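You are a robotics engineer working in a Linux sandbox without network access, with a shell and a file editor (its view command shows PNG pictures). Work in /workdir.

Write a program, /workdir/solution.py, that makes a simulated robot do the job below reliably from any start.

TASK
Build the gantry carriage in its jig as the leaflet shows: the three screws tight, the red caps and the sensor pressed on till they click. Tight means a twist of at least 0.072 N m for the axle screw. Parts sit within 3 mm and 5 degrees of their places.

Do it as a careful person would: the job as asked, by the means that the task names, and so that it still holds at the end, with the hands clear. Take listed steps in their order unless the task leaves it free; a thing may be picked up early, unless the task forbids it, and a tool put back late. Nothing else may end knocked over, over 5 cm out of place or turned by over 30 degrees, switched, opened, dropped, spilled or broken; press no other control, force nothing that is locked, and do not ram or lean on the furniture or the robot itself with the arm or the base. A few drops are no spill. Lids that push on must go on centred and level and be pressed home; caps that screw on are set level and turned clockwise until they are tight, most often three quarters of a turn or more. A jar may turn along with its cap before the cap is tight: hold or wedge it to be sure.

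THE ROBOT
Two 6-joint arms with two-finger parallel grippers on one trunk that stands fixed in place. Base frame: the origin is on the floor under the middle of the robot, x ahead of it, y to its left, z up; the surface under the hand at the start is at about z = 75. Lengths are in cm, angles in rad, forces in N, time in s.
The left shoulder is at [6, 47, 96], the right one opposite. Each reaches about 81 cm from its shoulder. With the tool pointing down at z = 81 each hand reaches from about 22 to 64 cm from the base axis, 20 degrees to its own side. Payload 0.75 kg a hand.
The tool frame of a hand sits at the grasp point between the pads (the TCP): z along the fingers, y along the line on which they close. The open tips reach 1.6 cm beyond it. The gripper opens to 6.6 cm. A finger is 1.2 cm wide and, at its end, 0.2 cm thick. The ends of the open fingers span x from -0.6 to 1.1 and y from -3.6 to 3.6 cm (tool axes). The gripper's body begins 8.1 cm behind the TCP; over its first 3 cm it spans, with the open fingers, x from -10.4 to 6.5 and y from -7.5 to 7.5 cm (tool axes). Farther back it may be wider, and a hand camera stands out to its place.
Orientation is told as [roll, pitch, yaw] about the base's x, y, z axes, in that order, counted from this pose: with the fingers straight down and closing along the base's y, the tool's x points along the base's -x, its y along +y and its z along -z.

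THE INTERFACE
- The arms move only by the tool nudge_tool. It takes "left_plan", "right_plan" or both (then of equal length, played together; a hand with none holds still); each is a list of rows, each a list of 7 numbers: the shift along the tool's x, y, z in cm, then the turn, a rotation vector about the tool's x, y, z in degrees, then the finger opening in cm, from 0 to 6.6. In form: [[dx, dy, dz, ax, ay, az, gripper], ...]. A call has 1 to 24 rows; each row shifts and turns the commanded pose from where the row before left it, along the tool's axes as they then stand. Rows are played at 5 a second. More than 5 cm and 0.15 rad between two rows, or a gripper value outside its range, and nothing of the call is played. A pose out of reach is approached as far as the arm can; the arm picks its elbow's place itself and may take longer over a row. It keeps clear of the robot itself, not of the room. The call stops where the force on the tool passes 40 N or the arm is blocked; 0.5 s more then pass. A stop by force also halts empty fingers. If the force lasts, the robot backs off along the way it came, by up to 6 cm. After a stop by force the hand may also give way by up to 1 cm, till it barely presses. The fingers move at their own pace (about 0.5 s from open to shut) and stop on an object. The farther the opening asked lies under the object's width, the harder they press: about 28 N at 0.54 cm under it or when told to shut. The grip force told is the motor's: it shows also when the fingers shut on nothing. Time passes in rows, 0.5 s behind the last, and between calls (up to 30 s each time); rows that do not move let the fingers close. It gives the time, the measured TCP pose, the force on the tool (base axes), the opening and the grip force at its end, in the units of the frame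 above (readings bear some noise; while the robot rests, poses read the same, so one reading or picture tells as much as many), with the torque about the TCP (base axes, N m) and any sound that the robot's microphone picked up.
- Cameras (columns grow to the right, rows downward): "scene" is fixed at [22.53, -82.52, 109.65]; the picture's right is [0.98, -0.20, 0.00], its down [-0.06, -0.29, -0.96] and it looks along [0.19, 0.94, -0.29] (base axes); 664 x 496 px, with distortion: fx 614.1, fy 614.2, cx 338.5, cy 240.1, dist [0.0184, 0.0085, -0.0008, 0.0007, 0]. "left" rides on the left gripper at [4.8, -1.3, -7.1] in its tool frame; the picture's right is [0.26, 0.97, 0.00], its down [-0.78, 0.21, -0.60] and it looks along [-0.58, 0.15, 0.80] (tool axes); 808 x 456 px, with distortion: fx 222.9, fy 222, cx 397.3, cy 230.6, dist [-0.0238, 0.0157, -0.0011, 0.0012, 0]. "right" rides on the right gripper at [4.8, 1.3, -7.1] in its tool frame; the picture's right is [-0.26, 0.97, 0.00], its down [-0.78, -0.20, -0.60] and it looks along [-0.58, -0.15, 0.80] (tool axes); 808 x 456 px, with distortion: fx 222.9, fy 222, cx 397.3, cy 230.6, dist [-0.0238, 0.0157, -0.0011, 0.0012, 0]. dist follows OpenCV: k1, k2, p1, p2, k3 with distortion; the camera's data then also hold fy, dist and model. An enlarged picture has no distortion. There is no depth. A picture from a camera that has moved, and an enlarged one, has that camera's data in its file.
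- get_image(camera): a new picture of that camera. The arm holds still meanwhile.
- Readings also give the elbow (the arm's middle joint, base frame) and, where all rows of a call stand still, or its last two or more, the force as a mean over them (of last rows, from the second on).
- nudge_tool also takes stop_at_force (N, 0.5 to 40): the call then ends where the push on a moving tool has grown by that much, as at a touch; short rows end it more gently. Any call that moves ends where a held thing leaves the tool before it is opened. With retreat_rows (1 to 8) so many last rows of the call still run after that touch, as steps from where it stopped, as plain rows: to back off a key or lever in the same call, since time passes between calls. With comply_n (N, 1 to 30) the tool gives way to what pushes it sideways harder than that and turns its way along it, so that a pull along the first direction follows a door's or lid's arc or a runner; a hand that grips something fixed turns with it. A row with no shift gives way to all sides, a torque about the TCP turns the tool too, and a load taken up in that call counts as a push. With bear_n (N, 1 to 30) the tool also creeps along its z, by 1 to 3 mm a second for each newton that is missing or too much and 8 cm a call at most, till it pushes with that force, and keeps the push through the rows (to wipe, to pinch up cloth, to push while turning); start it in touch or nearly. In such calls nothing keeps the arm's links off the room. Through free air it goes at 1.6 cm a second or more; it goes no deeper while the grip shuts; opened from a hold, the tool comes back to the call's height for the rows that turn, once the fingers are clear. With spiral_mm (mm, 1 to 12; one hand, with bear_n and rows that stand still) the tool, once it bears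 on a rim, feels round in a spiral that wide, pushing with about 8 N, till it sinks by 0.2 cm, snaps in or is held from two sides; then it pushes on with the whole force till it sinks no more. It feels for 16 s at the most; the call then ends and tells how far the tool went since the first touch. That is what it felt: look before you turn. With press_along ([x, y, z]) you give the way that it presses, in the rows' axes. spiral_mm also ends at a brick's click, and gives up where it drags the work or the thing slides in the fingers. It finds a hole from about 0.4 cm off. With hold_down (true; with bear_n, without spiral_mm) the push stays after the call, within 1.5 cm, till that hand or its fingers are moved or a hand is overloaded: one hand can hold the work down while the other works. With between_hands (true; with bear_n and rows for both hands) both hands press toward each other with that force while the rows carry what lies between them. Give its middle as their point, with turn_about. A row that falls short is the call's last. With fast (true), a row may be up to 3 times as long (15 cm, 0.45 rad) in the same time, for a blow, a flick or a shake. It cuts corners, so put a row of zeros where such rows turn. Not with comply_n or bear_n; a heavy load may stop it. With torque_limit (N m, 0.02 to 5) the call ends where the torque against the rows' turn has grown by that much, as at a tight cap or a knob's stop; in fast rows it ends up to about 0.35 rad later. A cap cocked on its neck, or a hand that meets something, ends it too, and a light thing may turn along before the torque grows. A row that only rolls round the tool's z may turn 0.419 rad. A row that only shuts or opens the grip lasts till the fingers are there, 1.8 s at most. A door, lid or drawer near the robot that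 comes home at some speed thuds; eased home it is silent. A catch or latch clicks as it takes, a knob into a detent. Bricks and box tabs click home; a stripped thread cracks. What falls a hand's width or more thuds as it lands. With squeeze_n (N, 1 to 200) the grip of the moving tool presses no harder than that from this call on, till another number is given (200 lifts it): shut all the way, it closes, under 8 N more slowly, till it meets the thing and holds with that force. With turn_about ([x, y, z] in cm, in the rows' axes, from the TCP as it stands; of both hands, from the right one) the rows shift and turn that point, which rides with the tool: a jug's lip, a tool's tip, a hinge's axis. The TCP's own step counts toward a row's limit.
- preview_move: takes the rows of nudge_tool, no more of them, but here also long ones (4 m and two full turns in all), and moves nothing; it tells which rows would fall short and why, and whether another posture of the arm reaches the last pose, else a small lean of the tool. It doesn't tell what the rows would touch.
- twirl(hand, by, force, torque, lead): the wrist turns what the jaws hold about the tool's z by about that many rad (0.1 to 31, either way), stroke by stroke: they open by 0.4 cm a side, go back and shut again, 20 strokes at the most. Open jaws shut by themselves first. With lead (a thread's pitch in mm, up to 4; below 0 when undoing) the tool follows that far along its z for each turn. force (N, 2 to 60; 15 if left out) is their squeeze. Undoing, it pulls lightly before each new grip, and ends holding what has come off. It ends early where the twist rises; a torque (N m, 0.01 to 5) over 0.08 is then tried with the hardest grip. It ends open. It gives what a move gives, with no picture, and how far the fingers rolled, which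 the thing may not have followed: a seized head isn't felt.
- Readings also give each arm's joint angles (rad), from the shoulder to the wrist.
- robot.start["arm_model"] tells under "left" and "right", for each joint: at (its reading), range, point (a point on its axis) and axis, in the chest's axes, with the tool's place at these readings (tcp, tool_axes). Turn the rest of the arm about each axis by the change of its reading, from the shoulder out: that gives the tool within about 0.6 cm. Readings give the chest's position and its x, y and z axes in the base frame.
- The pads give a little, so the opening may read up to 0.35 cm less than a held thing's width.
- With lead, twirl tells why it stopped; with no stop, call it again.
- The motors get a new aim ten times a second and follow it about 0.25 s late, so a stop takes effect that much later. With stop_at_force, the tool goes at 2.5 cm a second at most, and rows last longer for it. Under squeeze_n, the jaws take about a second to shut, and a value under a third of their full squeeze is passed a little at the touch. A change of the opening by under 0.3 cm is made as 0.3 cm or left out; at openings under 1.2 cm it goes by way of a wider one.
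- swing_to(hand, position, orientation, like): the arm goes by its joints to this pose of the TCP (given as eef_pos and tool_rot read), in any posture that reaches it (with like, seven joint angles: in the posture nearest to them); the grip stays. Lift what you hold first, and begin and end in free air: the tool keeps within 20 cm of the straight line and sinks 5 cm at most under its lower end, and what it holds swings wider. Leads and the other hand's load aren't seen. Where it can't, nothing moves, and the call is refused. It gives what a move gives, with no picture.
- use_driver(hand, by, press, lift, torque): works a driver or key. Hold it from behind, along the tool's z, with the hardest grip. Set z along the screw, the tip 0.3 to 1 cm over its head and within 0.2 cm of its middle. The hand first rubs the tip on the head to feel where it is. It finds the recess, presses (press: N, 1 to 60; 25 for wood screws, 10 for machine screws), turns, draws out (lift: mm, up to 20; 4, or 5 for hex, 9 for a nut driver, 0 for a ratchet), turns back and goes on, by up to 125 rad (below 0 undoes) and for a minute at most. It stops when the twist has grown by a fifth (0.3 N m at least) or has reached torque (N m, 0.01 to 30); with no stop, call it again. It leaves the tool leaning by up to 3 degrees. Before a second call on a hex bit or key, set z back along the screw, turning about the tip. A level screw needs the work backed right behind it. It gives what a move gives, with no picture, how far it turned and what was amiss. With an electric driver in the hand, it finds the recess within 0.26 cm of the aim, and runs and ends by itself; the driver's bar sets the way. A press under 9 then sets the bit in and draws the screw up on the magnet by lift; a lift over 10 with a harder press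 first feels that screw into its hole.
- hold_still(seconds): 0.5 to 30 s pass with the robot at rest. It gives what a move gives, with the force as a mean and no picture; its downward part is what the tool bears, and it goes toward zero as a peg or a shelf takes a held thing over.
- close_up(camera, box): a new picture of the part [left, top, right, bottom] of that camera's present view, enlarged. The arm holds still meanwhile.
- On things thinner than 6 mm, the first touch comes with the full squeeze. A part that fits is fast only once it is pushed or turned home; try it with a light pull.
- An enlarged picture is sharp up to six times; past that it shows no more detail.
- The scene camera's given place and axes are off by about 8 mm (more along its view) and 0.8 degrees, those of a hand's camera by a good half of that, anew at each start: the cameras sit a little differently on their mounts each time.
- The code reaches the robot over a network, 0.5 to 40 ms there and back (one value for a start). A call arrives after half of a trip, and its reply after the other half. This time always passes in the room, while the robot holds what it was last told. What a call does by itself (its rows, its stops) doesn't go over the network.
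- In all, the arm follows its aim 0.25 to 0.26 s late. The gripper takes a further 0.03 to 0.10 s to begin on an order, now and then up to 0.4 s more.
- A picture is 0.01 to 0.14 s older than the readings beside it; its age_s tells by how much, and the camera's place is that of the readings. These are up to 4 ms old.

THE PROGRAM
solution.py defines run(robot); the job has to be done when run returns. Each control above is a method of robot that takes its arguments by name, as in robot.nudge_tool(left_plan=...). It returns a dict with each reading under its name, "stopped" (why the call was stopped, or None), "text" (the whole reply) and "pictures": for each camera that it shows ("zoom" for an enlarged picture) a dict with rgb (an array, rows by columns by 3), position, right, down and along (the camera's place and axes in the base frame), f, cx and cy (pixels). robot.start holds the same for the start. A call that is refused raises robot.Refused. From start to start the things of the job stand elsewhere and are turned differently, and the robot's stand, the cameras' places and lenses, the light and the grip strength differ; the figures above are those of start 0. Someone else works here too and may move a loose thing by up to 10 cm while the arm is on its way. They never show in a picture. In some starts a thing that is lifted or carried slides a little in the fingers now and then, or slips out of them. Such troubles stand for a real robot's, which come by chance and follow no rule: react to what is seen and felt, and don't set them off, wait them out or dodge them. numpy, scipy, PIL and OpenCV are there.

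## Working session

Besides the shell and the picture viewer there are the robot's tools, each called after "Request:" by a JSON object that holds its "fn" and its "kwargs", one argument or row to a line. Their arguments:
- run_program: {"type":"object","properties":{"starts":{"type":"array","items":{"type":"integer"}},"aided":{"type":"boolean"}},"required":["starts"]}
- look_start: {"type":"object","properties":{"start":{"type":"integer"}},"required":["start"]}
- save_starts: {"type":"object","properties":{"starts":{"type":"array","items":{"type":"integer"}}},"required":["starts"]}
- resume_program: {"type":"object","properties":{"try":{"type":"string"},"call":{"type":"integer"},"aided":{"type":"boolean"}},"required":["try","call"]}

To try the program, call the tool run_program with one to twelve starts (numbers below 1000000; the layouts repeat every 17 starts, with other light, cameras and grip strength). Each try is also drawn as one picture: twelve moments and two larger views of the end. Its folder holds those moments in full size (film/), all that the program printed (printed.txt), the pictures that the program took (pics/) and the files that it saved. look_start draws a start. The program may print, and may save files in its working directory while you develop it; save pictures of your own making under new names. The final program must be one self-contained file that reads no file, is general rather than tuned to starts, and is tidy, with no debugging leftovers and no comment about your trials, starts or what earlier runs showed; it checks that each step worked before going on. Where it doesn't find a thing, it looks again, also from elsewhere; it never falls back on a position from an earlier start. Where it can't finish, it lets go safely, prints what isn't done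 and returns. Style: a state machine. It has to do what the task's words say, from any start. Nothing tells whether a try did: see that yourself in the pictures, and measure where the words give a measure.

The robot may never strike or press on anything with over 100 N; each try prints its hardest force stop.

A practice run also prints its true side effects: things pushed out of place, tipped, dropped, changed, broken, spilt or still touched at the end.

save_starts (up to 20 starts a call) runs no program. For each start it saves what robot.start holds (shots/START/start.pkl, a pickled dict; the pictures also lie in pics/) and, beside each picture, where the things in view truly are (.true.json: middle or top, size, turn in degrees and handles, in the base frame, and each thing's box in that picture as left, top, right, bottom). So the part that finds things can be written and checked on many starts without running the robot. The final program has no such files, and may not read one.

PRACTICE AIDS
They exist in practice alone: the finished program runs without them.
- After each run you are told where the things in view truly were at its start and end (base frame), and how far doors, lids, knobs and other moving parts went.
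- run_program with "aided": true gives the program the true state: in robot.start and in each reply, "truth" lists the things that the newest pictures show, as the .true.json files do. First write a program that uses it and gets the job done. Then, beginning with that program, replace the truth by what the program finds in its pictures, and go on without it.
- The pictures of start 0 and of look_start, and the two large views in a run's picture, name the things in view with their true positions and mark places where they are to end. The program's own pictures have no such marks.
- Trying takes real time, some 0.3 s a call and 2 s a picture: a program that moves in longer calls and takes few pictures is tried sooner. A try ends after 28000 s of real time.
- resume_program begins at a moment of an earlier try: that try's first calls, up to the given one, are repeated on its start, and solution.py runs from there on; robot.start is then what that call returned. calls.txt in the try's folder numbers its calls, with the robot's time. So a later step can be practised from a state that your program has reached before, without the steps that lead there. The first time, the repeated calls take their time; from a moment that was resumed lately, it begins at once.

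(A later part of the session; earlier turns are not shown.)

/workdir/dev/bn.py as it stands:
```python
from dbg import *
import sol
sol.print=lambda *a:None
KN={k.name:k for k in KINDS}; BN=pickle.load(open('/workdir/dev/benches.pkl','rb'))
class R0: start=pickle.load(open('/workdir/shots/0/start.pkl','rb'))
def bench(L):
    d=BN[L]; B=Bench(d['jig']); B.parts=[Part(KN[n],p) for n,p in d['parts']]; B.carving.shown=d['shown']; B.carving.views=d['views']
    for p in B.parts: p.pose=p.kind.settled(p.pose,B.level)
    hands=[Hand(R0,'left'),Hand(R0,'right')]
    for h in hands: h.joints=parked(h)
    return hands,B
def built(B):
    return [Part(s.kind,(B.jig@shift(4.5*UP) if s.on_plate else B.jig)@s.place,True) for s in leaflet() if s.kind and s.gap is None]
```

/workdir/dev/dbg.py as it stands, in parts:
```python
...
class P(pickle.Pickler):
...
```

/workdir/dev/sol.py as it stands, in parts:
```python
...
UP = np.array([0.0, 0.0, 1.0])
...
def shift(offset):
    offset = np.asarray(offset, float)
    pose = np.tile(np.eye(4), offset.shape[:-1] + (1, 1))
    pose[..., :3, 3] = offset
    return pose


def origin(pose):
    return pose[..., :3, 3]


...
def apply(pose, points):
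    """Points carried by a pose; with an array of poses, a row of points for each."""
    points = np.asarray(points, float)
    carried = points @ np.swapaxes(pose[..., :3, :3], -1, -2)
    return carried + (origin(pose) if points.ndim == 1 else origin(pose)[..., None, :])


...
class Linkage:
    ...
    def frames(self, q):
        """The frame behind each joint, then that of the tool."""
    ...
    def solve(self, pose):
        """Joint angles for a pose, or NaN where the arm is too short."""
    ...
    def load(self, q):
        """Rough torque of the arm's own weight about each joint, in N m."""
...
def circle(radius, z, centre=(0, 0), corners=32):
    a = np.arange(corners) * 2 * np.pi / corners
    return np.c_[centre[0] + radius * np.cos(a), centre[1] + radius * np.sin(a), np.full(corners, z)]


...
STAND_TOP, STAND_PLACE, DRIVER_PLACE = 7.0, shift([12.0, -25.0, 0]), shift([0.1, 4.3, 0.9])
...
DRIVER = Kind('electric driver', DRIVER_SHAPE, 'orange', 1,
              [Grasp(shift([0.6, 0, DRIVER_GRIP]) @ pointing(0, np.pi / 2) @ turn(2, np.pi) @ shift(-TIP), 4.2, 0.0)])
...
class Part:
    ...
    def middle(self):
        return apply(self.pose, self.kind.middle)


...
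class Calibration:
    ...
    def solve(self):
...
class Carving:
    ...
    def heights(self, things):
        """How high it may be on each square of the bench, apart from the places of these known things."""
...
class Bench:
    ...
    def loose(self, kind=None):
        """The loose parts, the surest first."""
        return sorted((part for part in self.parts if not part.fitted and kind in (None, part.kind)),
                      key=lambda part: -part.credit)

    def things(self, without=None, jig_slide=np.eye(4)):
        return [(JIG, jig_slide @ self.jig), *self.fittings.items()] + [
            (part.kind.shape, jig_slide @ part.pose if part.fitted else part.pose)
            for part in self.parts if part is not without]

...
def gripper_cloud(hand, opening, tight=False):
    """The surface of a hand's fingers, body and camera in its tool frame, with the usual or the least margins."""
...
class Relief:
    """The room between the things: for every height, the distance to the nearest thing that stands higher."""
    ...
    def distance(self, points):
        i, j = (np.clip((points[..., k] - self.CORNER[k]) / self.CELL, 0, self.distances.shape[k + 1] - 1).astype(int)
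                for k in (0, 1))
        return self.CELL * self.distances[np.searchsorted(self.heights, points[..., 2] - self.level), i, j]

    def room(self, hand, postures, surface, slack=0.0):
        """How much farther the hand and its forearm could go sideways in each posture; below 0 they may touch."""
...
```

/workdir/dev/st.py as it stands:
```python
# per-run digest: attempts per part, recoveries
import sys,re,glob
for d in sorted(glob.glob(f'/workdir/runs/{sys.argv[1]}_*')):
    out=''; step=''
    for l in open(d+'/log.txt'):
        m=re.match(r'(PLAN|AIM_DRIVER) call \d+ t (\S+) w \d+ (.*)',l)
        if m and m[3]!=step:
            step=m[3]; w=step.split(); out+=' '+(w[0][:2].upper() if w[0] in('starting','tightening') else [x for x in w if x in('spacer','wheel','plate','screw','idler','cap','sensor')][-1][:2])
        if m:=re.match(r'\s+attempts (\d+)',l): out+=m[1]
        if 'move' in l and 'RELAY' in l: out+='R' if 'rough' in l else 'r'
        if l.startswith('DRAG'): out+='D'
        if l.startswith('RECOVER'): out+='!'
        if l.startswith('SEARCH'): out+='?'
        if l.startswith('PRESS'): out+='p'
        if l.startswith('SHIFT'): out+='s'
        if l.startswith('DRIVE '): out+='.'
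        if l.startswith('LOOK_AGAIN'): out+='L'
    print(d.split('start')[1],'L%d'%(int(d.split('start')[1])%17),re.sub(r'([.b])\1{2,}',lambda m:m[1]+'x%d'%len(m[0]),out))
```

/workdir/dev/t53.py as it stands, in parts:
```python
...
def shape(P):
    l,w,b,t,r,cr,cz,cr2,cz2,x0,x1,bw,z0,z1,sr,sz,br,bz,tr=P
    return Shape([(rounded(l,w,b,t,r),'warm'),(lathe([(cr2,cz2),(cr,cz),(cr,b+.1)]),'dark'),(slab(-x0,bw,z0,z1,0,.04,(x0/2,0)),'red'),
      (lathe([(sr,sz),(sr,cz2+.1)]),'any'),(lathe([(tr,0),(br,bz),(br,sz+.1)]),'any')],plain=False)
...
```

Request:
{"fn": "run_program", "kwargs": {
  "starts": [169,163,173,170,171,172,174,175,176,177,178,179]
}}

```text
start 169: the program ran to its end; ended at 1189 s after 1086 calls; force stops 0; side effects: none; picture: runs/061_start169/film.png
truly, at the start (base frame, cm): round spacer middle [47.5, 34.3, 75.5], turned -3.0 degrees; round spacer middle [41.5, 32.1, 75.5], turned -117.0 degrees; hexagon spacer middle [57.6, 23.7, 75.5], turned -85.0 degrees; round spacer middle [55.5, 32.9, 75.5], turned 65.0 degrees; round spacer middle [30.5, 36.2, 75.5], turned 46.0 degrees; hexagon spacer middle [53.2, 20.9, 75.5], turned -128.0 degrees; guide wheel middle [28.9, 13.8, 75.5], turned -173.0 degrees; guide wheel middle [57.5, 4.5, 75.5], turned -122.0 degrees; guide wheel middle [46.7, 18.4, 75.5], turned -160.0 degrees; tool plate middle [30.7, 24.7, 76.6], turned -91.0 degrees; belt idler middle [29.0, -31.0, 75.7], turned -83.0 degrees; belt idler middle [26.4, 3.2, 75.7], turned -70.0 degrees; axle screw middle [29.9, -10.5, 75.3], turned -41.0 degrees; axle screw middle [31.8, -18.2, 75.3], turned 83.0 degrees; axle screw middle [62.8, -3.7, 75.3], turned 88.0 degrees; idler cap middle [41.3, -26.8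, 75.5], turned -132.0 degrees
truly, at the end (base frame, cm): round spacer middle [48.1, 10.0, 76.9], turned 90.0 degrees; round spacer middle [48.1, 1.6, 76.9], turned 6.0 degrees; round spacer middle [48.1, 10.0, 79.0], turned -101.0 degrees; hexagon spacer middle [40.9, 5.8, 76.9], turned -150.0 degrees; guide wheel middle [48.1, 10.0, 77.9], turned -50.0 degrees; guide wheel middle [41.0, 5.8, 77.9], turned 161.0 degrees; guide wheel middle [48.1, 1.6, 77.9], turned 85.0 degrees; tool plate middle [44.5, 5.9, 81.0], turned -90.0 degrees; belt idler middle [29.0, -31.0, 75.7], turned -83.0 degrees; belt idler middle [26.4, 3.2, 75.7], turned -70.0 degrees; axle screw middle [48.1, 1.6, 80.3], turned -118.0 degrees; axle screw middle [48.1, 10.0, 80.3], turned 13.0 degrees; axle screw middle [66.1, 1.6, 75.3], turned 133.0 degrees; idler cap middle [41.3, -26.8, 75.5], turned -132.0 degrees; idler cap middle [43.2, -5.9, 75.5], turned -59.0 degrees; home sensor middle [42.0, -15.9, 75.8], turned 101.0 degrees
left 11 DONE calls 1086 cpu 92 wall 1426 recov 0 | way [[29.0, -45.0, 106.0], [29.0, -45.0, 103.0], [29.0, -45.0, 103.0]] 3.5

start 163: the program ran to its end; ended at 1136 s after 992 calls; force stops 0; side effects: none; picture: runs/061_start163/film.png
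truly, at the start (base frame, cm): round spacer middle [30.5, -19.4, 75.5], turned -173.0 degrees; round spacer middle [46.3, -21.0, 75.5], turned 128.0 degrees; hexagon spacer middle [53.6, -2.8, 75.5], turned -168.0 degrees; round spacer middle [23.5, -12.6, 75.5], turned -91.0 degrees; round spacer middle [28.0, -9.8, 75.5], turned -39.0 degrees; hexagon spacer middle [27.3, 25.7, 75.5], turned 47.0 degrees; guide wheel middle [41.2, 2.1, 75.5], turned -31.0 degrees; guide wheel middle [51.1, 4.7, 75.5], turned 80.0 degrees; guide wheel middle [41.5, 17.6, 75.5], turned -72.0 degrees; tool plate middle [29.6, 9.9, 76.6], turned -99.0 degrees; belt idler middle [25.1, -19.6, 75.7], turned 82.0 degrees; axle screw middle [32.1, -9.8, 75.7], turned -164.0 degrees; axle screw middle [56.2, -10.6, 75.3], turned 131.0 degrees; axle screw middle [41.3, -41.4, 75.3], turned -37.0 degrees; idler cap middle [37.3, -30.8, 75.5], turned -15.0 degrees; idler cap middle [52.7, -18.0, 75.5], turned 117.0 degrees
truly, at the end (base frame, cm): round spacer middle [43.1, -13.4, 76.9], turned -118.0 degrees; round spacer middle [43.1, -5.0, 79.0], turned -147.0 degrees; hexagon spacer middle [35.9, -9.2, 79.0], turned -91.0 degrees; hexagon spacer middle [35.9, -9.3, 76.9], turned -89.0 degrees; guide wheel middle [43.1, -5.0, 77.9], turned -2.0 degrees; guide wheel middle [43.1, -13.4, 77.9], turned -11.0 degrees; guide wheel middle [35.9, -9.3, 77.9], turned 63.0 degrees; tool plate middle [39.5, -9.2, 81.0], turned -90.0 degrees; belt idler middle [37.5, -5.4, 81.1], turned 174.0 degrees; belt idler middle [37.5, -13.0, 81.1], turned -111.0 degrees; axle screw middle [35.9, -9.3, 79.8], turned -33.0 degrees; axle screw middle [43.1, -5.0, 79.8], turned -176.0 degrees; axle screw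 middle [43.1, -13.4, 79.8], turned 146.0 degrees; idler cap middle [37.5, -5.4, 82.4], turned -63.0 degrees; idler cap middle [37.5, -13.0, 82.4], turned 81.0 degrees; home sensor middle [43.3, -9.2, 81.3], turned 90.0 degrees
left 0 DONE calls 992 cpu 88 wall 1670 recov 0 | way [[38.0, -12.0, 90.0], [29.0, -45.0, 103.0], [29.0, -45.0, 103.0]] 3.5

start 173: the program ran to its end; ended at 1459 s after 1164 calls; force stops 0; side effects: none; picture: runs/061_start173/film.png
truly, at the start (base frame, cm): round spacer middle [41.9, -12.4, 75.5], turned -148.0 degrees; round spacer middle [50.8, 17.1, 75.5], turned 27.0 degrees; hexagon spacer middle [63.4, 15.4, 75.5], turned -120.0 degrees; round spacer middle [55.9, -5.3, 75.5], turned -27.0 degrees; round spacer middle [36.8, 34.9, 75.5], turned -85.0 degrees; hexagon spacer middle [61.6, 26.4, 75.5], turned 136.0 degrees; guide wheel middle [61.3, -7.4, 75.5], turned -99.0 degrees; guide wheel middle [60.2, 34.3, 75.5], turned 3.0 degrees; guide wheel middle [60.3, 10.2, 75.5], turned 166.0 degrees; tool plate middle [40.2, 25.1, 76.6], turned -176.0 degrees; belt idler middle [35.2, -27.6, 75.7], turned 113.0 degrees; belt idler middle [60.7, 2.8, 75.7], turned -113.0 degrees; axle screw middle [31.1, 8.4, 75.3], turned -103.0 degrees; axle screw middle [37.1, -13.0, 75.3], turned -38.0 degrees; axle screw middle [42.2, -17.0, 75.3], turned 132.0 degrees; idler cap middle [51.0, -10.2, 75.5], turned 49.0 degrees
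truly, at the end (base frame, cm): round spacer middle [48.1, 1.5, 76.9], turned 77.0 degrees; hexagon spacer middle [40.9, 5.7, 76.9], turned 149.0 degrees; guide wheel middle [48.1, 1.6, 77.9], turned -96.0 degrees; guide wheel middle [48.1, 9.9, 77.9], turned 124.0 degrees; guide wheel middle [40.9, 5.8, 77.9], turned 89.0 degrees; tool plate middle [44.4, 5.8, 81.0], turned -90.0 degrees; belt idler middle [42.4, 2.0, 81.1], turned -29.0 degrees; belt idler middle [42.4, 9.6, 81.1], turned -147.0 degrees; axle screw middle [48.1, 9.9, 79.8], turned -100.0 degrees; axle screw middle [48.1, 1.5, 79.8], turned 126.0 degrees; axle screw middle [40.9, 5.7, 79.8], turned 68.0 degrees; idler cap middle [42.4, 2.0, 82.4], turned 120.0 degrees; idler cap middle [42.5, 9.6, 82.4], turned 30.0 degrees; home sensor middle [48.2, 5.8, 81.3], turned 90.0 degrees; cross screwdriver middle [56.5, -23.3, 85.1], turned -90.0 degrees; electric cross screwdriver middle [56.8, -15.1, 90.9], turned -90.0 degrees
left 0 DONE calls 1164 cpu 119 wall 1910 recov 0 | way [[42.0, 2.0, 90.0], [29.0, -45.0, 103.0], [29.0, -45.0, 103.0]] 3.5

start 170: the program ran to its end; ended at 1135 s after 961 calls; force stops 0; side effects: none; picture: runs/061_start170/film.png
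truly, at the start (base frame, cm): round spacer middle [55.0, -5.9, 75.5], turned -25.0 degrees; round spacer middle [23.6, 1.4, 75.5], turned 62.0 degrees; hexagon spacer middle [45.6, 23.0, 75.5], turned 127.0 degrees; round spacer middle [52.0, 10.8, 75.5], turned 9.0 degrees; round spacer middle [37.6, 21.7, 75.5], turned -128.0 degrees; hexagon spacer middle [37.7, 13.6, 75.5], turned -111.0 degrees; guide wheel middle [56.5, -0.2, 75.5], turned 72.0 degrees; guide wheel middle [54.6, 32.6, 75.5], turned 161.0 degrees; guide wheel middle [34.5, 42.1, 75.5], turned 52.0 degrees; tool plate middle [28.4, 22.1, 76.6], turned -91.0 degrees; belt idler middle [32.5, -26.4, 75.7], turned -123.0 degrees; belt idler middle [36.9, -11.9, 75.7], turned 161.0 degrees; axle screw middle [49.8, -12.3, 75.3], turned -17.0 degrees; axle screw middle [31.9, -10.8, 75.3], turned 104.0 degrees; axle screw middle [27.5, -23.9, 75.3], turned -41.0 degrees; idler cap middle [46.5, 16.9, 75.5], turned 5.0 degrees
truly, at the end (base frame, cm): round spacer middle [43.1, -3.4, 76.9], turned -8.0 degrees; round spacer middle [43.1, 5.0, 76.9], turned 105.0 degrees; hexagon spacer middle [35.9, 0.8, 76.9], turned 30.0 degrees; guide wheel middle [35.9, 0.8, 77.9], turned 12.0 degrees; guide wheel middle [43.1, -3.4, 77.9], turned 48.0 degrees; guide wheel middle [43.1, 5.0, 77.9], turned -97.0 degrees; tool plate middle [39.4, 0.8, 81.0], turned -90.0 degrees; belt idler middle [37.4, 4.6, 81.1], turned 114.0 degrees; belt idler middle [37.5, -3.0, 81.1], turned -4.0 degrees; axle screw middle [43.1, 5.0, 79.8], turned -53.0 degrees; axle screw middle [43.1, -3.4, 79.8], turned 156.0 degrees; axle screw middle [35.9, 0.8, 79.8], turned 130.0 degrees; idler cap middle [37.4, 4.6, 82.4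], turned 164.0 degrees; idler cap middle [37.5, -3.0, 82.4], turned -51.0 degrees; home sensor middle [43.2, 0.8, 81.3], turned 90.0 degrees; cross screwdriver middle [51.5, -28.3, 85.1], turned -90.0 degrees
left 0 DONE calls 961 cpu 87 wall 1653 recov 1 | way [[38.0, -3.0, 90.0], [29.0, -45.0, 103.0], [29.0, -45.0, 103.0]] 3.5

start 171: the program ran to its end; ended at 1005 s after 869 calls; force stops 0; side effects: none; picture: runs/061_start171/film.png
truly, at the start (base frame, cm): round spacer middle [56.6, -11.3, 75.5], turned -157.0 degrees; round spacer middle [48.6, 5.7, 75.5], turned -23.0 degrees; hexagon spacer middle [26.3, 7.6, 75.5], turned -156.0 degrees; round spacer middle [44.8, 8.4, 75.5], turned -116.0 degrees; round spacer middle [57.2, 21.8, 75.5], turned 110.0 degrees; hexagon spacer middle [23.3, 32.0, 75.5], turned 80.0 degrees; guide wheel middle [43.5, 17.9, 75.5], turned 2.0 degrees; guide wheel middle [47.1, 33.9, 75.5], turned 137.0 degrees; guide wheel middle [46.7, 26.5, 75.5], turned 69.0 degrees; tool plate middle [28.1, 19.3, 76.6], turned 100.0 degrees; belt idler middle [50.4, -6.6, 75.7], turned 178.0 degrees; belt idler middle [36.7, -23.1, 75.7], turned 5.0 degrees; axle screw middle [24.9, -8.2, 75.3], turned 51.0 degrees; axle screw middle [35.2, -27.6, 75.3], turned -51.0 degrees; axle screw middle [22.2, -25.2, 75.3], turned -165.0 degrees; idler cap middle [32.5, -31.6, 75.5], turned -165.0 degrees
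truly, at the end (base frame, cm): round spacer middle [43.0, -8.4, 76.9], turned -74.0 degrees; hexagon spacer middle [35.9, -4.2, 76.9], turned -30.0 degrees; guide wheel middle [35.9, -4.2, 77.9], turned -175.0 degrees; guide wheel middle [43.0, -8.4, 77.9], turned -123.0 degrees; tool plate middle [39.5, -4.2, 81.0], turned -90.0 degrees; belt idler middle [37.5, -8.0, 81.1], turned -88.0 degrees; belt idler middle [37.5, -0.4, 81.1], turned -88.0 degrees; axle screw middle [43.1, -8.4, 79.8], turned -142.0 degrees; axle screw middle [43.1, 0.0, 79.8], turned 153.0 degrees; axle screw middle [35.9, -4.2, 79.8], turned -51.0 degrees; idler cap middle [37.5, -0.4, 82.4], turned -18.0 degrees; idler cap middle [37.5, -8.0, 82.4], turned 22.0 degrees; home sensor middle [43.3, -4.2, 81.3], turned 90.0 degrees; cross screwdriver middle [51.5, -33.3, 85.1], turned -90.0 degrees; electric cross screwdriver middle [51.2, -25.1, 90.9], turned -90.0 degrees; way bar (green end pushed in: it drives in; red: o middle [50.8, -25.0, 85.8], slid to 0.5 (shut -0.5, open 0.5)
truly, parts that move: way bar (green end pushed in: it drives in; red: o slides from -5 (shut) to 5 (open) mm: 5 at the start, 5 to 5 on the way, 5 at the end
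left 0 DONE calls 869 cpu 77 wall 1587 recov 0 | way [[38.0, -8.0, 89.0], [29.0, -45.0, 103.0], [29.0, -45.0, 103.0]] 3.5

start 172: the program ran to its end; ended at 1182 s after 1017 calls; force stops 0; side effects: none; picture: runs/061_start172/film.png
truly, at the start (base frame, cm): round spacer middle [55.0, -9.8, 75.5], turned -167.0 degrees; round spacer middle [36.2, 18.0, 75.5], turned -166.0 degrees; hexagon spacer middle [56.2, 35.3, 75.5], turned -36.0 degrees; round spacer middle [23.7, 3.4, 75.5], turned 50.0 degrees; round spacer middle [31.9, 33.6, 75.5], turned -17.0 degrees; hexagon spacer middle [37.5, 13.9, 75.5], turned -122.0 degrees; guide wheel middle [39.7, 34.4, 75.5], turned -7.0 degrees; guide wheel middle [49.7, 6.4, 75.5], turned -130.0 degrees; guide wheel middle [46.5, 40.2, 75.5], turned -69.0 degrees; tool plate middle [25.4, 20.8, 76.6], turned -90.0 degrees; belt idler middle [22.4, -1.6, 75.7], turned -159.0 degrees; belt idler middle [29.6, 2.6, 75.7], turned -78.0 degrees; axle screw middle [51.9, -1.2, 75.3], turned 75.0 degrees; axle screw middle [31.7, -13.7, 75.3], turned 178.0 degrees; axle screw middle [26.0, -4.1, 75.3], turned 149.0 degrees; idler cap middle [59.1, -3.3, 75.5], turned -58.0 degrees
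truly, at the end (base frame, cm): round spacer middle [43.1, 5.0, 76.9], turned 73.0 degrees; round spacer middle [43.1, -3.4, 76.9], turned -119.0 degrees; hexagon spacer middle [35.9, 0.8, 76.9], turned 90.0 degrees; guide wheel middle [43.1, -3.4, 77.9], turned 115.0 degrees; guide wheel middle [35.9, 0.8, 77.9], turned 88.0 degrees; guide wheel middle [43.1, 5.0, 77.9], turned 1.0 degrees; tool plate middle [39.5, 0.8, 81.0], turned -90.0 degrees; belt idler middle [37.5, 4.6, 81.1], turned -95.0 degrees; belt idler middle [37.5, -3.0, 81.1], turned -24.0 degrees; axle screw middle [35.9, 0.8, 79.8], turned 142.0 degrees; axle screw middle [43.1, 5.0, 79.8], turned -83.0 degrees; axle screw middle [43.1, -3.4, 79.8], turned -83.0 degrees; idler cap middle [37.5, -3.0, 82.4], turned -78.0 degrees; idler cap middle [37.5, 4.6, 82.4], turned -38.0 degrees; home sensor middle [43.3, 0.8, 81.3], turned 90.0 degrees; cross screwdriver middle [51.5, -28.3, 85.1], turned -90.0 degrees
left 0 DONE calls 1017 cpu 106 wall 1663 recov 1 | way [[36.0, -3.0, 89.0], [29.0, -45.0, 103.0], [29.0, -45.0, 103.0]] 3.5

start 174: the program ran to its end; ended at 763 s after 653 calls; force stops 0; side effects: none; picture: runs/061_start174/film.png
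truly, at the start (base frame, cm): round spacer middle [56.0, 21.5, 75.5], turned 177.0 degrees; round spacer middle [58.3, 42.2, 75.5], turned -107.0 degrees; hexagon spacer middle [44.5, 22.0, 75.5], turned -97.0 degrees; round spacer middle [44.5, -6.2, 75.5], turned 132.0 degrees; round spacer middle [57.3, -3.7, 75.5], turned 3.0 degrees; hexagon spacer middle [60.5, 15.5, 75.5], turned 151.0 degrees; guide wheel middle [48.6, 36.4, 75.5], turned 68.0 degrees; guide wheel middle [58.5, 8.7, 75.5], turned -23.0 degrees; guide wheel middle [35.9, 42.3, 75.5], turned 124.0 degrees; tool plate middle [32.4, 27.2, 76.6], turned -111.0 degrees; belt idler middle [31.7, 12.9, 75.7], turned -14.0 degrees; belt idler middle [28.4, -4.6, 75.7], turned -25.0 degrees; axle screw middle [53.8, -6.3, 75.3], turned -5.0 degrees; axle screw middle [43.2, -24.9, 75.3], turned 144.0 degrees; axle screw middle [45.2, -5.0, 75.4], turned -166.0 degrees; idler cap middle [57.6, 0.9, 75.5], turned 9.0 degrees
truly, at the end (base frame, cm): round spacer middle [48.1, 1.6, 76.9], turned 126.0 degrees; round spacer middle [48.1, 9.9, 76.9], turned 51.0 degrees; hexagon spacer middle [40.8, 5.7, 76.9], turned 150.0 degrees; round spacer middle [48.1, 9.9, 79.0], turned 107.0 degrees; guide wheel middle [48.1, 10.0, 77.9], turned -67.0 degrees; guide wheel middle [40.8, 5.7, 77.9], turned -139.0 degrees; guide wheel middle [48.1, 1.5, 77.9], turned -129.0 degrees; tool plate middle [44.5, 5.8, 81.0], turned -90.0 degrees; belt idler middle [31.7, 12.9, 75.7], turned -14.0 degrees; belt idler middle [28.4, -4.6, 75.7], turned -25.0 degrees; axle screw middle [40.9, 5.7, 80.3], turned -138.0 degrees; axle screw middle [48.1, 9.9, 80.3], turned -104.0 degrees; axle screw middle [48.1, 1.5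, 80.3], turned 137.0 degrees; idler cap middle [41.0, 35.9, 75.5], turned -141.0 degrees; idler cap middle [37.7, -20.3, 75.5], turned 157.0 degrees; home sensor middle [30.2, -11.2, 75.8], turned -17.0 degrees
left 10 DONE calls 653 cpu 75 wall 971 recov 13 | way [[40.0, 6.0, 88.0], [29.0, -45.0, 103.0], [29.0, -45.0, 103.0]] 3.5

start 175: the program ran to its end; ended at 1055 s after 924 calls; force stops 0; side effects: none; picture: runs/061_start175/film.png
truly, at the start (base frame, cm): round spacer middle [54.5, 9.9, 75.5], turned -172.0 degrees; round spacer middle [38.7, 24.0, 75.5], turned 127.0 degrees; hexagon spacer middle [54.7, 28.6, 75.5], turned -93.0 degrees; round spacer middle [33.0, 23.4, 75.5], turned 75.0 degrees; round spacer middle [45.5, 48.4, 75.5], turned 26.0 degrees; hexagon spacer middle [60.6, 11.1, 75.5], turned -15.0 degrees; guide wheel middle [54.6, 22.1, 75.5], turned 176.0 degrees; guide wheel middle [54.6, 41.7, 75.5], turned 96.0 degrees; guide wheel middle [61.6, 46.2, 75.5], turned -10.0 degrees; tool plate middle [43.2, 33.9, 76.6], turned 22.0 degrees; belt idler middle [37.3, -0.9, 75.7], turned 73.0 degrees; belt idler middle [42.3, -2.9, 75.7], turned 56.0 degrees; axle screw middle [38.8, -23.8, 75.3], turned 98.0 degrees; axle screw middle [34.2, -17.0, 75.3], turned 122.0 degrees; axle screw middle [32.0, 13.7, 75.3], turned 82.0 degrees; idler cap middle [27.2, 7.5, 75.5], turned -118.0 degrees
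truly, at the end (base frame, cm): round spacer middle [48.0, 15.0, 76.9], turned 57.0 degrees; hexagon spacer middle [40.8, 10.8, 76.9], turned -90.0 degrees; round spacer middle [48.0, 15.0, 79.0], turned 8.0 degrees; round spacer middle [48.0, 6.6, 76.9], turned -159.0 degrees; guide wheel middle [48.0, 15.0, 77.9], turned -43.0 degrees; guide wheel middle [40.8, 10.8, 77.9], turned 58.0 degrees; guide wheel middle [48.0, 6.6, 77.9], turned -36.0 degrees; tool plate middle [44.5, 10.8, 81.0], turned -90.0 degrees; belt idler middle [42.5, 14.7, 81.1], turned -45.0 degrees; belt idler middle [42.5, 7.1, 81.1], turned 95.0 degrees; axle screw middle [40.9, 10.8, 79.8], turned 154.0 degrees; axle screw middle [48.1, 6.6, 79.8], turned 162.0 degrees; axle screw middle [48.1, 15.0, 79.8], turned -48.0 degrees; idler cap middle [42.5, 7.0, 82.4], turned 115.0 degrees; idler cap middle [42.5, 14.6, 82.4], turned -134.0 degrees; home sensor middle [48.3, 10.8, 81.3], turned 90.0 degrees
left 0 DONE calls 924 cpu 74 wall 1611 recov 1 | way [[29.0, -45.0, 106.0], [29.0, -45.0, 103.0], [29.0, -45.0, 103.0]] 3.5

start 176: the program ran to its end; ended at 1193 s after 1076 calls; force stops 0; side effects: none; picture: runs/061_start176/film.png
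truly, at the start (base frame, cm): round spacer middle [30.0, -1.2, 75.5], turned 79.0 degrees; round spacer middle [30.8, -7.9, 75.5], turned -163.0 degrees; hexagon spacer middle [60.8, 8.9, 75.5], turned -99.0 degrees; round spacer middle [37.6, -21.5, 75.5], turned -153.0 degrees; round spacer middle [53.1, 5.7, 75.5], turned 127.0 degrees; hexagon spacer middle [49.7, 35.9, 75.5], turned 32.0 degrees; guide wheel middle [41.7, 32.3, 75.5], turned 21.0 degrees; guide wheel middle [62.5, 15.7, 75.5], turned -15.0 degrees; guide wheel middle [54.6, 28.6, 75.5], turned 142.0 degrees; tool plate middle [36.4, 17.3, 76.6], turned 60.0 degrees; belt idler middle [40.3, -36.2, 75.7], turned -120.0 degrees; belt idler middle [38.9, -30.4, 75.7], turned -173.0 degrees; axle screw middle [54.6, -12.1, 75.3], turned 52.0 degrees; axle screw middle [59.2, -13.1, 75.3], turned 23.0 degrees; axle screw middle [61.6, -0.4, 75.3], turned -38.0 degrees; idler cap middle [56.7, -7.3, 75.5], turned 163.0 degrees
truly, at the end (base frame, cm): round spacer middle [48.2, 0.0, 79.0], turned -10.0 degrees; round spacer middle [48.2, 0.0, 76.9], turned 64.0 degrees; hexagon spacer middle [41.0, -4.3, 76.9], turned 150.0 degrees; guide wheel middle [48.2, 0.0, 77.9], turned -171.0 degrees; guide wheel middle [40.9, -4.3, 77.9], turned -94.0 degrees; guide wheel middle [48.2, -8.4, 77.9], turned -179.0 degrees; tool plate middle [44.5, -4.2, 81.0], turned -90.0 degrees; belt idler middle [40.3, -36.2, 75.7], turned -120.0 degrees; belt idler middle [38.9, -30.4, 75.7], turned -173.0 degrees; axle screw middle [48.1, 0.0, 80.3], turned 107.0 degrees; axle screw middle [48.1, -8.4, 80.3], turned -77.0 degrees; axle screw middle [25.4, -33.3, 75.3], turned 71.0 degrees; idler cap middle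 [56.7, -7.3, 75.5], turned 163.0 degrees; idler cap middle [27.2, -11.1, 75.5], turned -127.0 degrees; home sensor middle [31.5, -16.5, 75.8], turned 109.0 degrees; cross screwdriver middle [56.5, -33.3, 85.1], turned -90.0 degrees
left 11 DONE calls 1076 cpu 92 wall 1400 recov 1 | way [[29.0, -45.0, 106.0], [29.0, -45.0, 103.0], [29.0, -45.0, 103.0]] 3.5

start 177: the program ran to its end; ended at 1119 s after 968 calls; force stops 0; side effects: none; picture: runs/061_start177/film.png
truly, at the start (base frame, cm): round spacer middle [27.1, 2.2, 75.5], turned 119.0 degrees; round spacer middle [56.4, 29.0, 75.5], turned -1.0 degrees; hexagon spacer middle [52.9, 12.9, 75.5], turned -88.0 degrees; round spacer middle [56.9, 33.7, 75.5], turned -107.0 degrees; round spacer middle [48.8, 34.8, 75.5], turned -19.0 degrees; hexagon spacer middle [48.2, -4.6, 75.5], turned 109.0 degrees; guide wheel middle [52.4, 23.4, 75.5], turned 45.0 degrees; guide wheel middle [55.8, -8.0, 75.5], turned -102.0 degrees; guide wheel middle [39.8, 35.2, 75.5], turned 111.0 degrees; tool plate middle [35.1, 22.2, 76.6], turned -98.0 degrees; belt idler middle [28.1, 10.6, 75.7], turned 122.0 degrees; belt idler middle [50.1, -10.5, 75.7], turned 78.0 degrees; axle screw middle [57.2, 7.6, 75.3], turned -50.0 degrees; axle screw middle [28.8, -11.0, 75.3], turned -27.0 degrees; axle screw middle [40.6, -32.4, 75.3], turned 95.0 degrees; idler cap middle [23.5, 3.5, 75.5], turned 110.0 degrees
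truly, at the end (base frame, cm): round spacer middle [43.1, -3.4, 76.9], turned -36.0 degrees; round spacer middle [43.1, -3.4, 79.0], turned -155.0 degrees; hexagon spacer middle [35.9, 0.8, 76.9], turned -90.0 degrees; guide wheel middle [43.1, -3.4, 77.9], turned 140.0 degrees; guide wheel middle [35.9, 0.8, 77.9], turned -107.0 degrees; tool plate middle [39.5, 0.9, 81.0], turned -90.0 degrees; belt idler middle [37.5, 4.7, 81.1], turned -84.0 degrees; belt idler middle [37.4, -2.9, 81.1], turned -137.0 degrees; axle screw middle [43.1, 5.0, 79.8], turned -81.0 degrees; axle screw middle [35.9, 0.8, 79.8], turned -152.0 degrees; axle screw middle [43.1, -3.4, 79.8], turned 159.0 degrees; idler cap middle [37.5, 4.7, 82.4], turned -51.0 degrees; idler cap middle [37.4, -2.9, 82.4], turned 146.0 degrees; home sensor middle [43.3, 0.8, 81.3], turned -90.0 degrees; cross screwdriver middle [51.5, -28.3, 85.1], turned -90.0 degrees; electric cross screwdriver middle [51.3, -20.1, 90.9], turned -90.0 degrees
left 0 DONE calls 968 cpu 78 wall 1640 recov 1 | way [[37.0, -3.0, 90.0], [29.0, -45.0, 103.0], [29.0, -45.0, 103.0]] 3.5

start 178: the program ran to its end; ended at 1099 s after 995 calls; force stops 0; side effects: none; picture: runs/061_start178/film.png
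truly, at the start (base frame, cm): round spacer middle [29.4, -11.7, 75.5], turned 11.0 degrees; round spacer middle [43.1, 35.2, 75.5], turned -116.0 degrees; hexagon spacer middle [35.4, 6.4, 75.5], turned 164.0 degrees; round spacer middle [60.3, -3.8, 75.5], turned -175.0 degrees; hexagon spacer middle [59.3, -10.9, 75.5], turned -143.0 degrees; guide wheel middle [44.8, 10.0, 75.5], turned -140.0 degrees; guide wheel middle [52.5, 18.8, 75.5], turned -91.0 degrees; guide wheel middle [54.9, 5.8, 75.5], turned 24.0 degrees; tool plate middle [38.1, 24.1, 76.6], turned 167.0 degrees; belt idler middle [38.8, -31.6, 75.7], turned -49.0 degrees; belt idler middle [43.0, -19.9, 75.7], turned -130.0 degrees; axle screw middle [30.3, 8.3, 75.3], turned 179.0 degrees; axle screw middle [30.0, 2.6, 75.3], turned 171.0 degrees; axle screw middle [37.4, -16.7, 75.3], turned -161.0 degrees; idler cap middle [57.3, -14.8, 75.5], turned 92.0 degrees; idler cap middle [26.6, -25.1, 75.5], turned -71.0 degrees
truly, at the end (base frame, cm): hexagon spacer middle [40.9, -4.2, 76.9], turned 90.0 degrees; round spacer middle [48.1, -8.4, 76.9], turned 116.0 degrees; guide wheel middle [48.1, -8.4, 77.9], turned -51.0 degrees; guide wheel middle [40.9, -4.2, 77.9], turned 8.0 degrees; tool plate middle [44.5, -4.2, 81.0], turned -90.0 degrees; belt idler middle [42.5, -0.4, 81.1], turned -166.0 degrees; belt idler middle [42.5, -8.0, 81.1], turned 130.0 degrees; axle screw middle [48.1, 0.0, 79.8], turned 127.0 degrees; axle screw middle [48.1, -8.4, 79.8], turned 158.0 degrees; axle screw middle [40.9, -4.2, 79.8], turned 25.0 degrees; idler cap middle [42.5, -8.0, 82.4], turned 86.0 degrees; idler cap middle [42.5, -0.4, 82.4], turned 91.0 degrees; home sensor middle [48.3, -4.2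, 81.3], turned 89.0 degrees; cross screwdriver middle [56.5, -33.3, 85.1], turned -90.0 degrees; electric cross screwdriver middle [56.8, -25.1, 90.9], turned -89.0 degrees; way bar (green end pushed in: it drives in; red: o middle [56.2, -25.1, 85.9], slid to 0.5 (shut -0.5, open 0.5)
truly, parts that move: way bar (green end pushed in: it drives in; red: o slides from -5 (shut) to 5 (open) mm: 5 at the start, 5 to 5 on the way, 5 at the end
left 0 DONE calls 995 cpu 93 wall 1669 recov 4 | way [[42.0, -9.0, 89.0], [29.0, -45.0, 103.0], [29.0, -45.0, 103.0]] 3.5

start 179: the program ran to its end; ended at 1122 s after 1014 calls; force stops 0; side effects: none; picture: runs/061_start179/film.png
truly, at the start (base frame, cm): round spacer middle [27.1, -9.5, 75.5], turned 35.0 degrees; round spacer middle [43.2, 15.3, 75.5], turned 42.0 degrees; hexagon spacer middle [55.1, -5.0, 75.5], turned 140.0 degrees; round spacer middle [55.9, -13.0, 75.5], turned 166.0 degrees; round spacer middle [54.8, 4.0, 75.5], turned -94.0 degrees; hexagon spacer middle [50.9, -16.2, 75.5], turned 3.0 degrees; guide wheel middle [45.7, 5.2, 75.5], turned 12.0 degrees; guide wheel middle [29.1, 2.0, 75.5], turned 137.0 degrees; guide wheel middle [50.2, 19.9, 75.5], turned -154.0 degrees; tool plate middle [30.9, 15.0, 76.6], turned 49.0 degrees; belt idler middle [33.9, -47.1, 75.7], turned -85.0 degrees; belt idler middle [32.4, -28.5, 75.7], turned -35.0 degrees; axle screw middle [50.5, -10.0, 75.3], turned -4.0 degrees; axle screw middle [39.7, -25.6, 75.3], turned -15.0 degrees; axle screw middle [48.1, -2.6, 75.3], turned -39.0 degrees; idler cap middle [28.8, -39.5, 75.5], turned 125.0 degrees
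truly, at the end (base frame, cm): round spacer middle [43.1, -5.1, 76.9], turned 149.0 degrees; round spacer middle [43.1, -5.1, 79.0], turned -121.0 degrees; hexagon spacer middle [36.0, -9.3, 76.9], turned -31.0 degrees; guide wheel middle [43.2, -13.5, 77.9], turned -120.0 degrees; guide wheel middle [43.1, -5.1, 77.9], turned -31.0 degrees; guide wheel middle [35.9, -9.3, 77.9], turned 100.0 degrees; tool plate middle [39.6, -9.3, 81.0], turned -90.0 degrees; belt idler middle [33.9, -47.1, 75.7], turned -85.0 degrees; belt idler middle [32.4, -28.5, 75.7], turned -35.0 degrees; axle screw middle [36.1, -9.3, 80.3], turned 135.0 degrees; axle screw middle [43.1, -13.5, 80.3], turned -73.0 degrees; axle screw middle [43.1, -5.1, 80.3], turned 100.0 degrees; idler cap middle [28.8, -39.5, 75.5], turned 125.0 degrees; idler cap middle [21.9, -2.9, 75.5], turned -7.0 degrees; home sensor middle [25.3, -16.6, 75.8], turned 84.0 degrees; cross screwdriver middle [51.5, -38.3, 85.1], turned -90.0 degrees
left 11 DONE calls 1014 cpu 88 wall 1305 recov 3 | way [[29.0, -45.0, 106.0], [29.0, -45.0, 103.0], [29.0, -45.0, 103.0]] 3.5
```

```bash
cd /workdir; python3 dev/st.py 061; for s in 169 176 179 174; do echo == $s; grep -v "^ \|^[A-Z_]* call" runs/061_start$s/log.txt | uniq -c | head -20; done; grep -h "^[a-z]" runs/061_start{163,170,171,172,173,175,177,178}/log.txt | grep -v ^parts
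```

```text
163 L10 R sp1 sp1 sp1 wh2 wh1 wh1 sp1 sp?1 sp1 pl sc1 scr1 scr1 TI. TI. TI. id1 id1 ser1 ca1 ca1
169 L16 R?? sp1 sp1 sp1 wh1 wh1 wh1 sp1 sp1 sp1 pl scr2 sc5 sc??R???
170 L0  sp1 sp3 sp1 wh1 wh1 wh1 sp1 sp1 sp1 pl scr1 sc1 scr!r1 TI. TI. TI. id1 id1 serr2 ca1 ca1p
171 L1  sp1L sp1 sp1 wh1 wh4 wh1 sp1 sp1 sp1 pl sc1 scr1 scr2 TI. TI. TI. id1 id1 ser1 ca1 ca1
172 L2 R sp1 sp1 sp1 wh1 wh1 wh1 sp1 sp2 sp1 pl sc!r1 scr1 scr1 TI. TI. TI. id1 id1 serr2 ca1 ca1
173 L3 R?DDRR sp2 sp4 sp1 wh1 wh1 wh1 sp1 sp1 sp1 pl sc1 sc1 scr1 TI. TI. TI. id1 id1 serr1 ca1 ca1
174 L4 R!RR sp1 sp1 sp1 wh1 wh1 wh1 sp1 sp1 sp2 pl sc1 sc1 scr1!!!!!!!!!!!!
175 L5  sp1 sp1 sp1 wh!1 wh1 wh?1 sp1p sp1 sp1 pl sc1 sc1 sc1 TI. TI. TI. id1 id1 serr1 ca1p ca1
176 L6 R!? sp1 sp1 sp2 wh1 wh2 wh1 sp1 sp1 sp2 pl scr1 sc1 sc?????
177 L7  sp1 sp1 sp1 wh1 wh1 wh1 sp1 sp1 sp?1 pl sc1 sc1 scr!1 TI. TI. TI. id1 id1 ser2 ca1 ca1
178 L8  sp1 sp1 sp1 wh1 wh1 wh3 sp1 sp!1 sp1 pl sc!!!1 sc1 scr1 TI. TI. TI. id1 id1 ser3 ca1 ca1
179 L9 RR! sp1 sp1p sp1 wh1 wh1 wh1 sp1 sp1 sp1 pl sc1 sc1 scr!!?????
== 169
      1 parts [4, 2, 3, 1, 3, 2, 2, 1]
      2 parts [4, 2, 3, 1, 2, 2, 2, 1]
      1 parts [0, 0, 0, 0, 0, 2, 2, 1]
      1 parts [0, 0, 0, 0, 1, 2, 2, 1]
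      2 parts [0, 0, 0, 0, 0, 2, 2, 1]
== 176
      1 parts [4, 2, 3, 1, 3, 2, 2, 1]
      1 laying the parts ready: the right arm was stopped: stopped in row 8 (right hand): the held thing left the tool; the commanded pose is now the measured one
      1 parts [4, 2, 3, 1, 3, 2, 2, 1]
      1 parts [0, 0, 0, 0, 1, 2, 2, 1]
      1 parts [0, 0, 0, 0, 0, 2, 2, 1]
      1 parts [0, 0, 0, 0, 1, 2, 2, 1]
      1 parts [0, 0, 0, 0, 0, 2, 2, 1]
== 179
      1 parts [4, 2, 3, 1, 3, 2, 2, 1]
      1 laying the parts ready: the right arm was stopped: stopped in row 4 (right hand): the held thing left the tool; the commanded pose is now the measured one
      1 axle screw in the front post: the axle screw was not gripped
      1 axle screw in the front post: the left arm was stopped: stopped in row 12 (left hand): the held thing left the tool; the commanded pose is now the measured one
      4 parts [0, 0, 0, 0, 0, 2, 2, 1]
== 174
      1 parts [4, 2, 3, 1, 3, 2, 2, 1]
      1 laying the parts ready: the axle screw was not gripped
      6 taking the electric driver: the right hand cannot get there
axle screw in the front post: the axle screw was not gripped
axle screw in the rear left post: the axle screw was not gripped
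guide wheel on the rear left post: the left arm was stopped: stopped in row 4 (left hand): the held thing left the tool; the commanded pose is now the measured one
axle screw in the front post: the axle screw was not gripped
upper round spacer on the rear right post: the round spacer was not gripped
axle screw in the rear left post: the axle screw was not gripped
axle screw in the rear left post: the axle screw was not gripped
axle screw in the rear left post: the right hand cannot get there
```

```bash
cd /workdir; awk '/^TAKE_DRIVER/{f=1} f' runs/061_start174/log.txt | cut -c1-200 | head -90
```

```text
TAKE_DRIVER call 646 t 749.4 w 962 
taking the electric driver: the right hand cannot get there
RECOVER call 646 t 749.4 w 962 
RECOVER_DRIVER call 646 t 749.4 w 962 
NEXT_STEP call 646 t 749.4 w 962 
TAKE_DRIVER call 646 t 749.4 w 962 
taking the electric driver: the right hand cannot get there
RECOVER call 646 t 749.4 w 962 
RECOVER_DRIVER call 646 t 749.4 w 962 
NEXT_STEP call 646 t 749.4 w 962 
TAKE_DRIVER call 646 t 749.4 w 962 
taking the electric driver: the right hand cannot get there
RECOVER call 646 t 749.4 w 962 
RECOVER_DRIVER call 646 t 749.4 w 962 
NEXT_STEP call 646 t 749.4 w 962 
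TAKE_DRIVER call 646 t 749.4 w 962 
taking the electric driver: the right hand cannot get there
RECOVER call 646 t 749.4 w 963 
RECOVER_DRIVER call 646 t 749.4 w 963 
NEXT_STEP call 646 t 749.4 w 963 
TAKE_DRIVER call 646 t 749.4 w 963 
taking the electric driver: the right hand cannot get there
RECOVER call 646 t 749.4 w 963 
RECOVER_DRIVER call 646 t 749.4 w 963 
NEXT_STEP call 646 t 749.4 w 963 
TAKE_DRIVER call 646 t 749.4 w 963 
taking the electric driver: the right hand cannot get there
RECOVER call 646 t 749.4 w 963 
RECOVER_DRIVER call 646 t 749.4 w 963 
NEXT_STEP call 646 t 749.4 w 963 
TAKE_DRIVER call 646 t 749.4 w 963 
      way [[29.0, 45.0, 106.0], [29.0, 45.0, 103.0], [29.0, 45.0, 103.0]] 3.5
      way [[40.0, 6.0, 88.0], [29.0, -45.0, 103.0], [29.0, -45.0, 103.0]] 3.5
```

```bash
cd /workdir/dev; cat > hm.py <<'E'
# hm.py RUN CALL : height map with parts
from bn import *
from builtins import print
def hmap(B,marks=()):
    rel=Relief(B); H=np.zeros(rel.distances.shape[1:])
    for k,h in enumerate(rel.heights): H[rel.distances[k]<=0]=h
    im=cv2.applyColorMap(np.clip(np.sqrt(H)*52,0,255).astype('u1'),cv2.COLORMAP_TURBO)[::-1,::-1]
    im=cv2.resize(np.ascontiguousarray(im[30:290]),None,fx=3,fy=3,interpolation=0)
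    for p in marks:
        c=(p[:2]-rel.CORNER)/rel.CELL; cv2.circle(im,(int(3*(H.shape[1]-c[1])),int(3*(H.shape[0]-c[0]-30))),2,(255,255,255),-1)
    return im
def nearest(run,call):
    M=pickle.load(open(f'/workdir/runs/{run}/marks.pkl','rb')); return max(k for k in M if k<=call)
if __name__=='__main__':
    A=load(sys.argv[1],nearest(sys.argv[1],int(sys.argv[2]))); B=A.bench
    print([(p.kind.name,p.middle.round(1).tolist(),round(p.credit,2)) for p in B.loose()])
    cv2.imwrite('/workdir/v/a.png',hmap(B))
E
cat > t67.py <<'E'
from hm import *
A=load('061_start174',646); B=A.bench; h=A.hands[1]
home=B.jig@STAND_PLACE@DRIVER_PLACE; T=home@shift([-7,0,0])@DRIVER.grasps[0].pose; q=h.arm.solve(T); print(np.degrees(q))
S=gripper_cloud(h,6.6); rel=Relief(B); P=apply(T,S[:,:3]); P[:,2]-=S[:,4]; d=rel.distance(P)-S[:,3]; print(rel.room(h,q[None],S),d.min(),P[d<0])
_,_,el,wr,*_=h.arm.frames(q); F=np.array([(1-k)*origin(wr)+k*origin(el) for k in (.2,.4,.6)]); print(F,rel.distance(F-5*UP)-5)
cv2.imwrite('/workdir/v/a.png',hmap(B,[*P,*F]))
E
python3 t67.py
```

```text
[  55.28   36.    110.05 -120.29   71.24  -28.83]
[-4.25] 0.59844970703125 []
[[ 26.44 -17.5   96.83]
 [ 24.54 -20.25 101.81]
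 [ 22.63 -23.01 106.79]] [-1.95e+00 -4.25e+00  8.51e+37]
```

View /workdir/v/a.png

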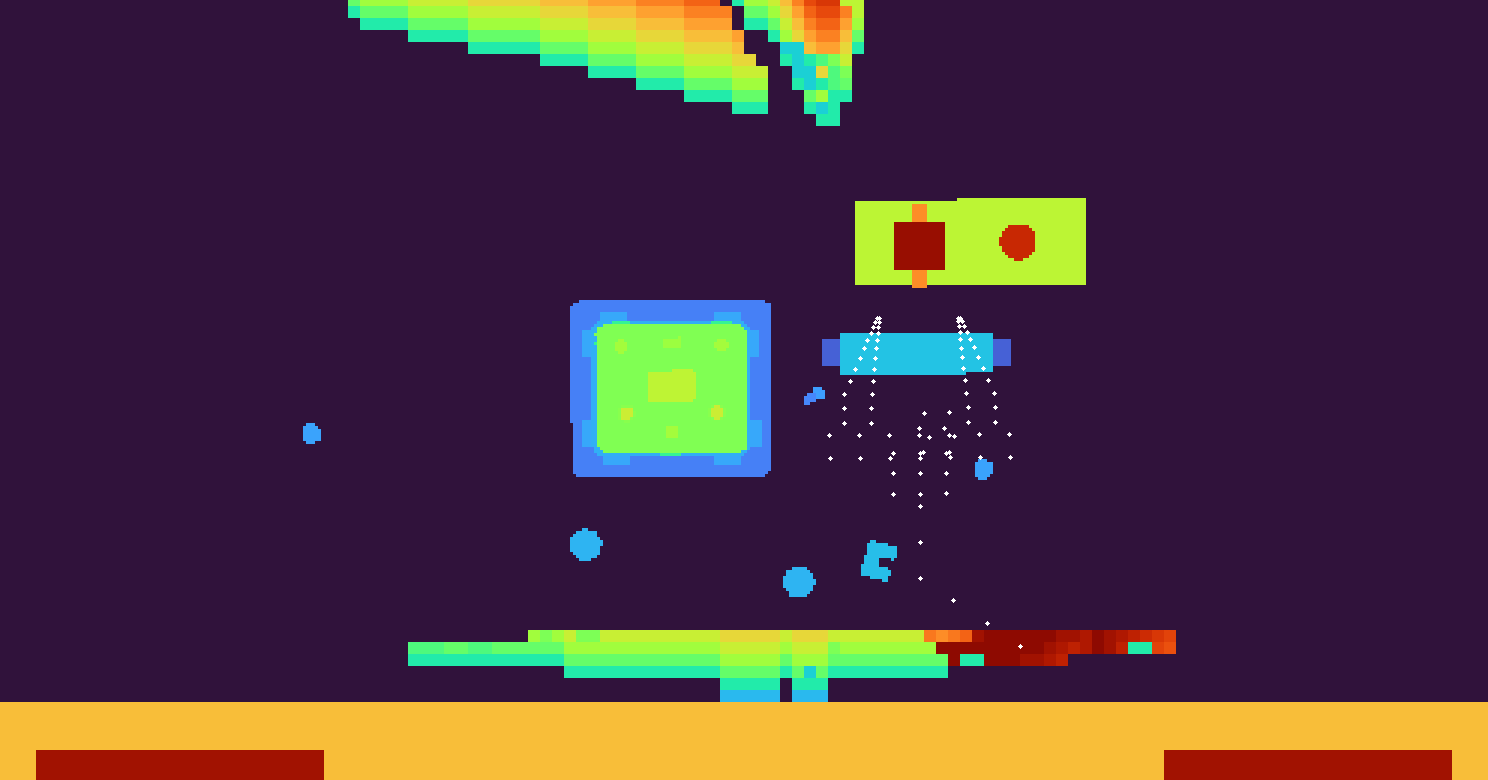

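```bash
cd /workdir/dev; cat > t68.py <<'E'
from hm import *
import glob
ims=[]
for d in sorted(glob.glob('/workdir/runs/061_*')):
    run=d.split('/')[-1]; A=load(run,nearest(run,9999)); B=A.bench; c=B.carving
    bare=c.shown[:,:,0]&1>0; H=c.heights(B.things())
    im=cv2.applyColorMap(np.clip(np.sqrt(H)*52,0,255).astype('u1'),cv2.COLORMAP_TURBO); im[bare]=(60,120,60)
    im=cv2.resize(np.ascontiguousarray(im[::-1,::-1]),None,fx=4,fy=4,interpolation=0); cv2.putText(im,run[-3:],(5,20),0,.6,(255,255,255)); ims.append(im)
cv2.imwrite('/workdir/v/a.png',np.vstack([np.hstack(ims[k:k+3]) for k in range(0,12,3)]))
E
python3 t68.py
```

```text
(no output)
```

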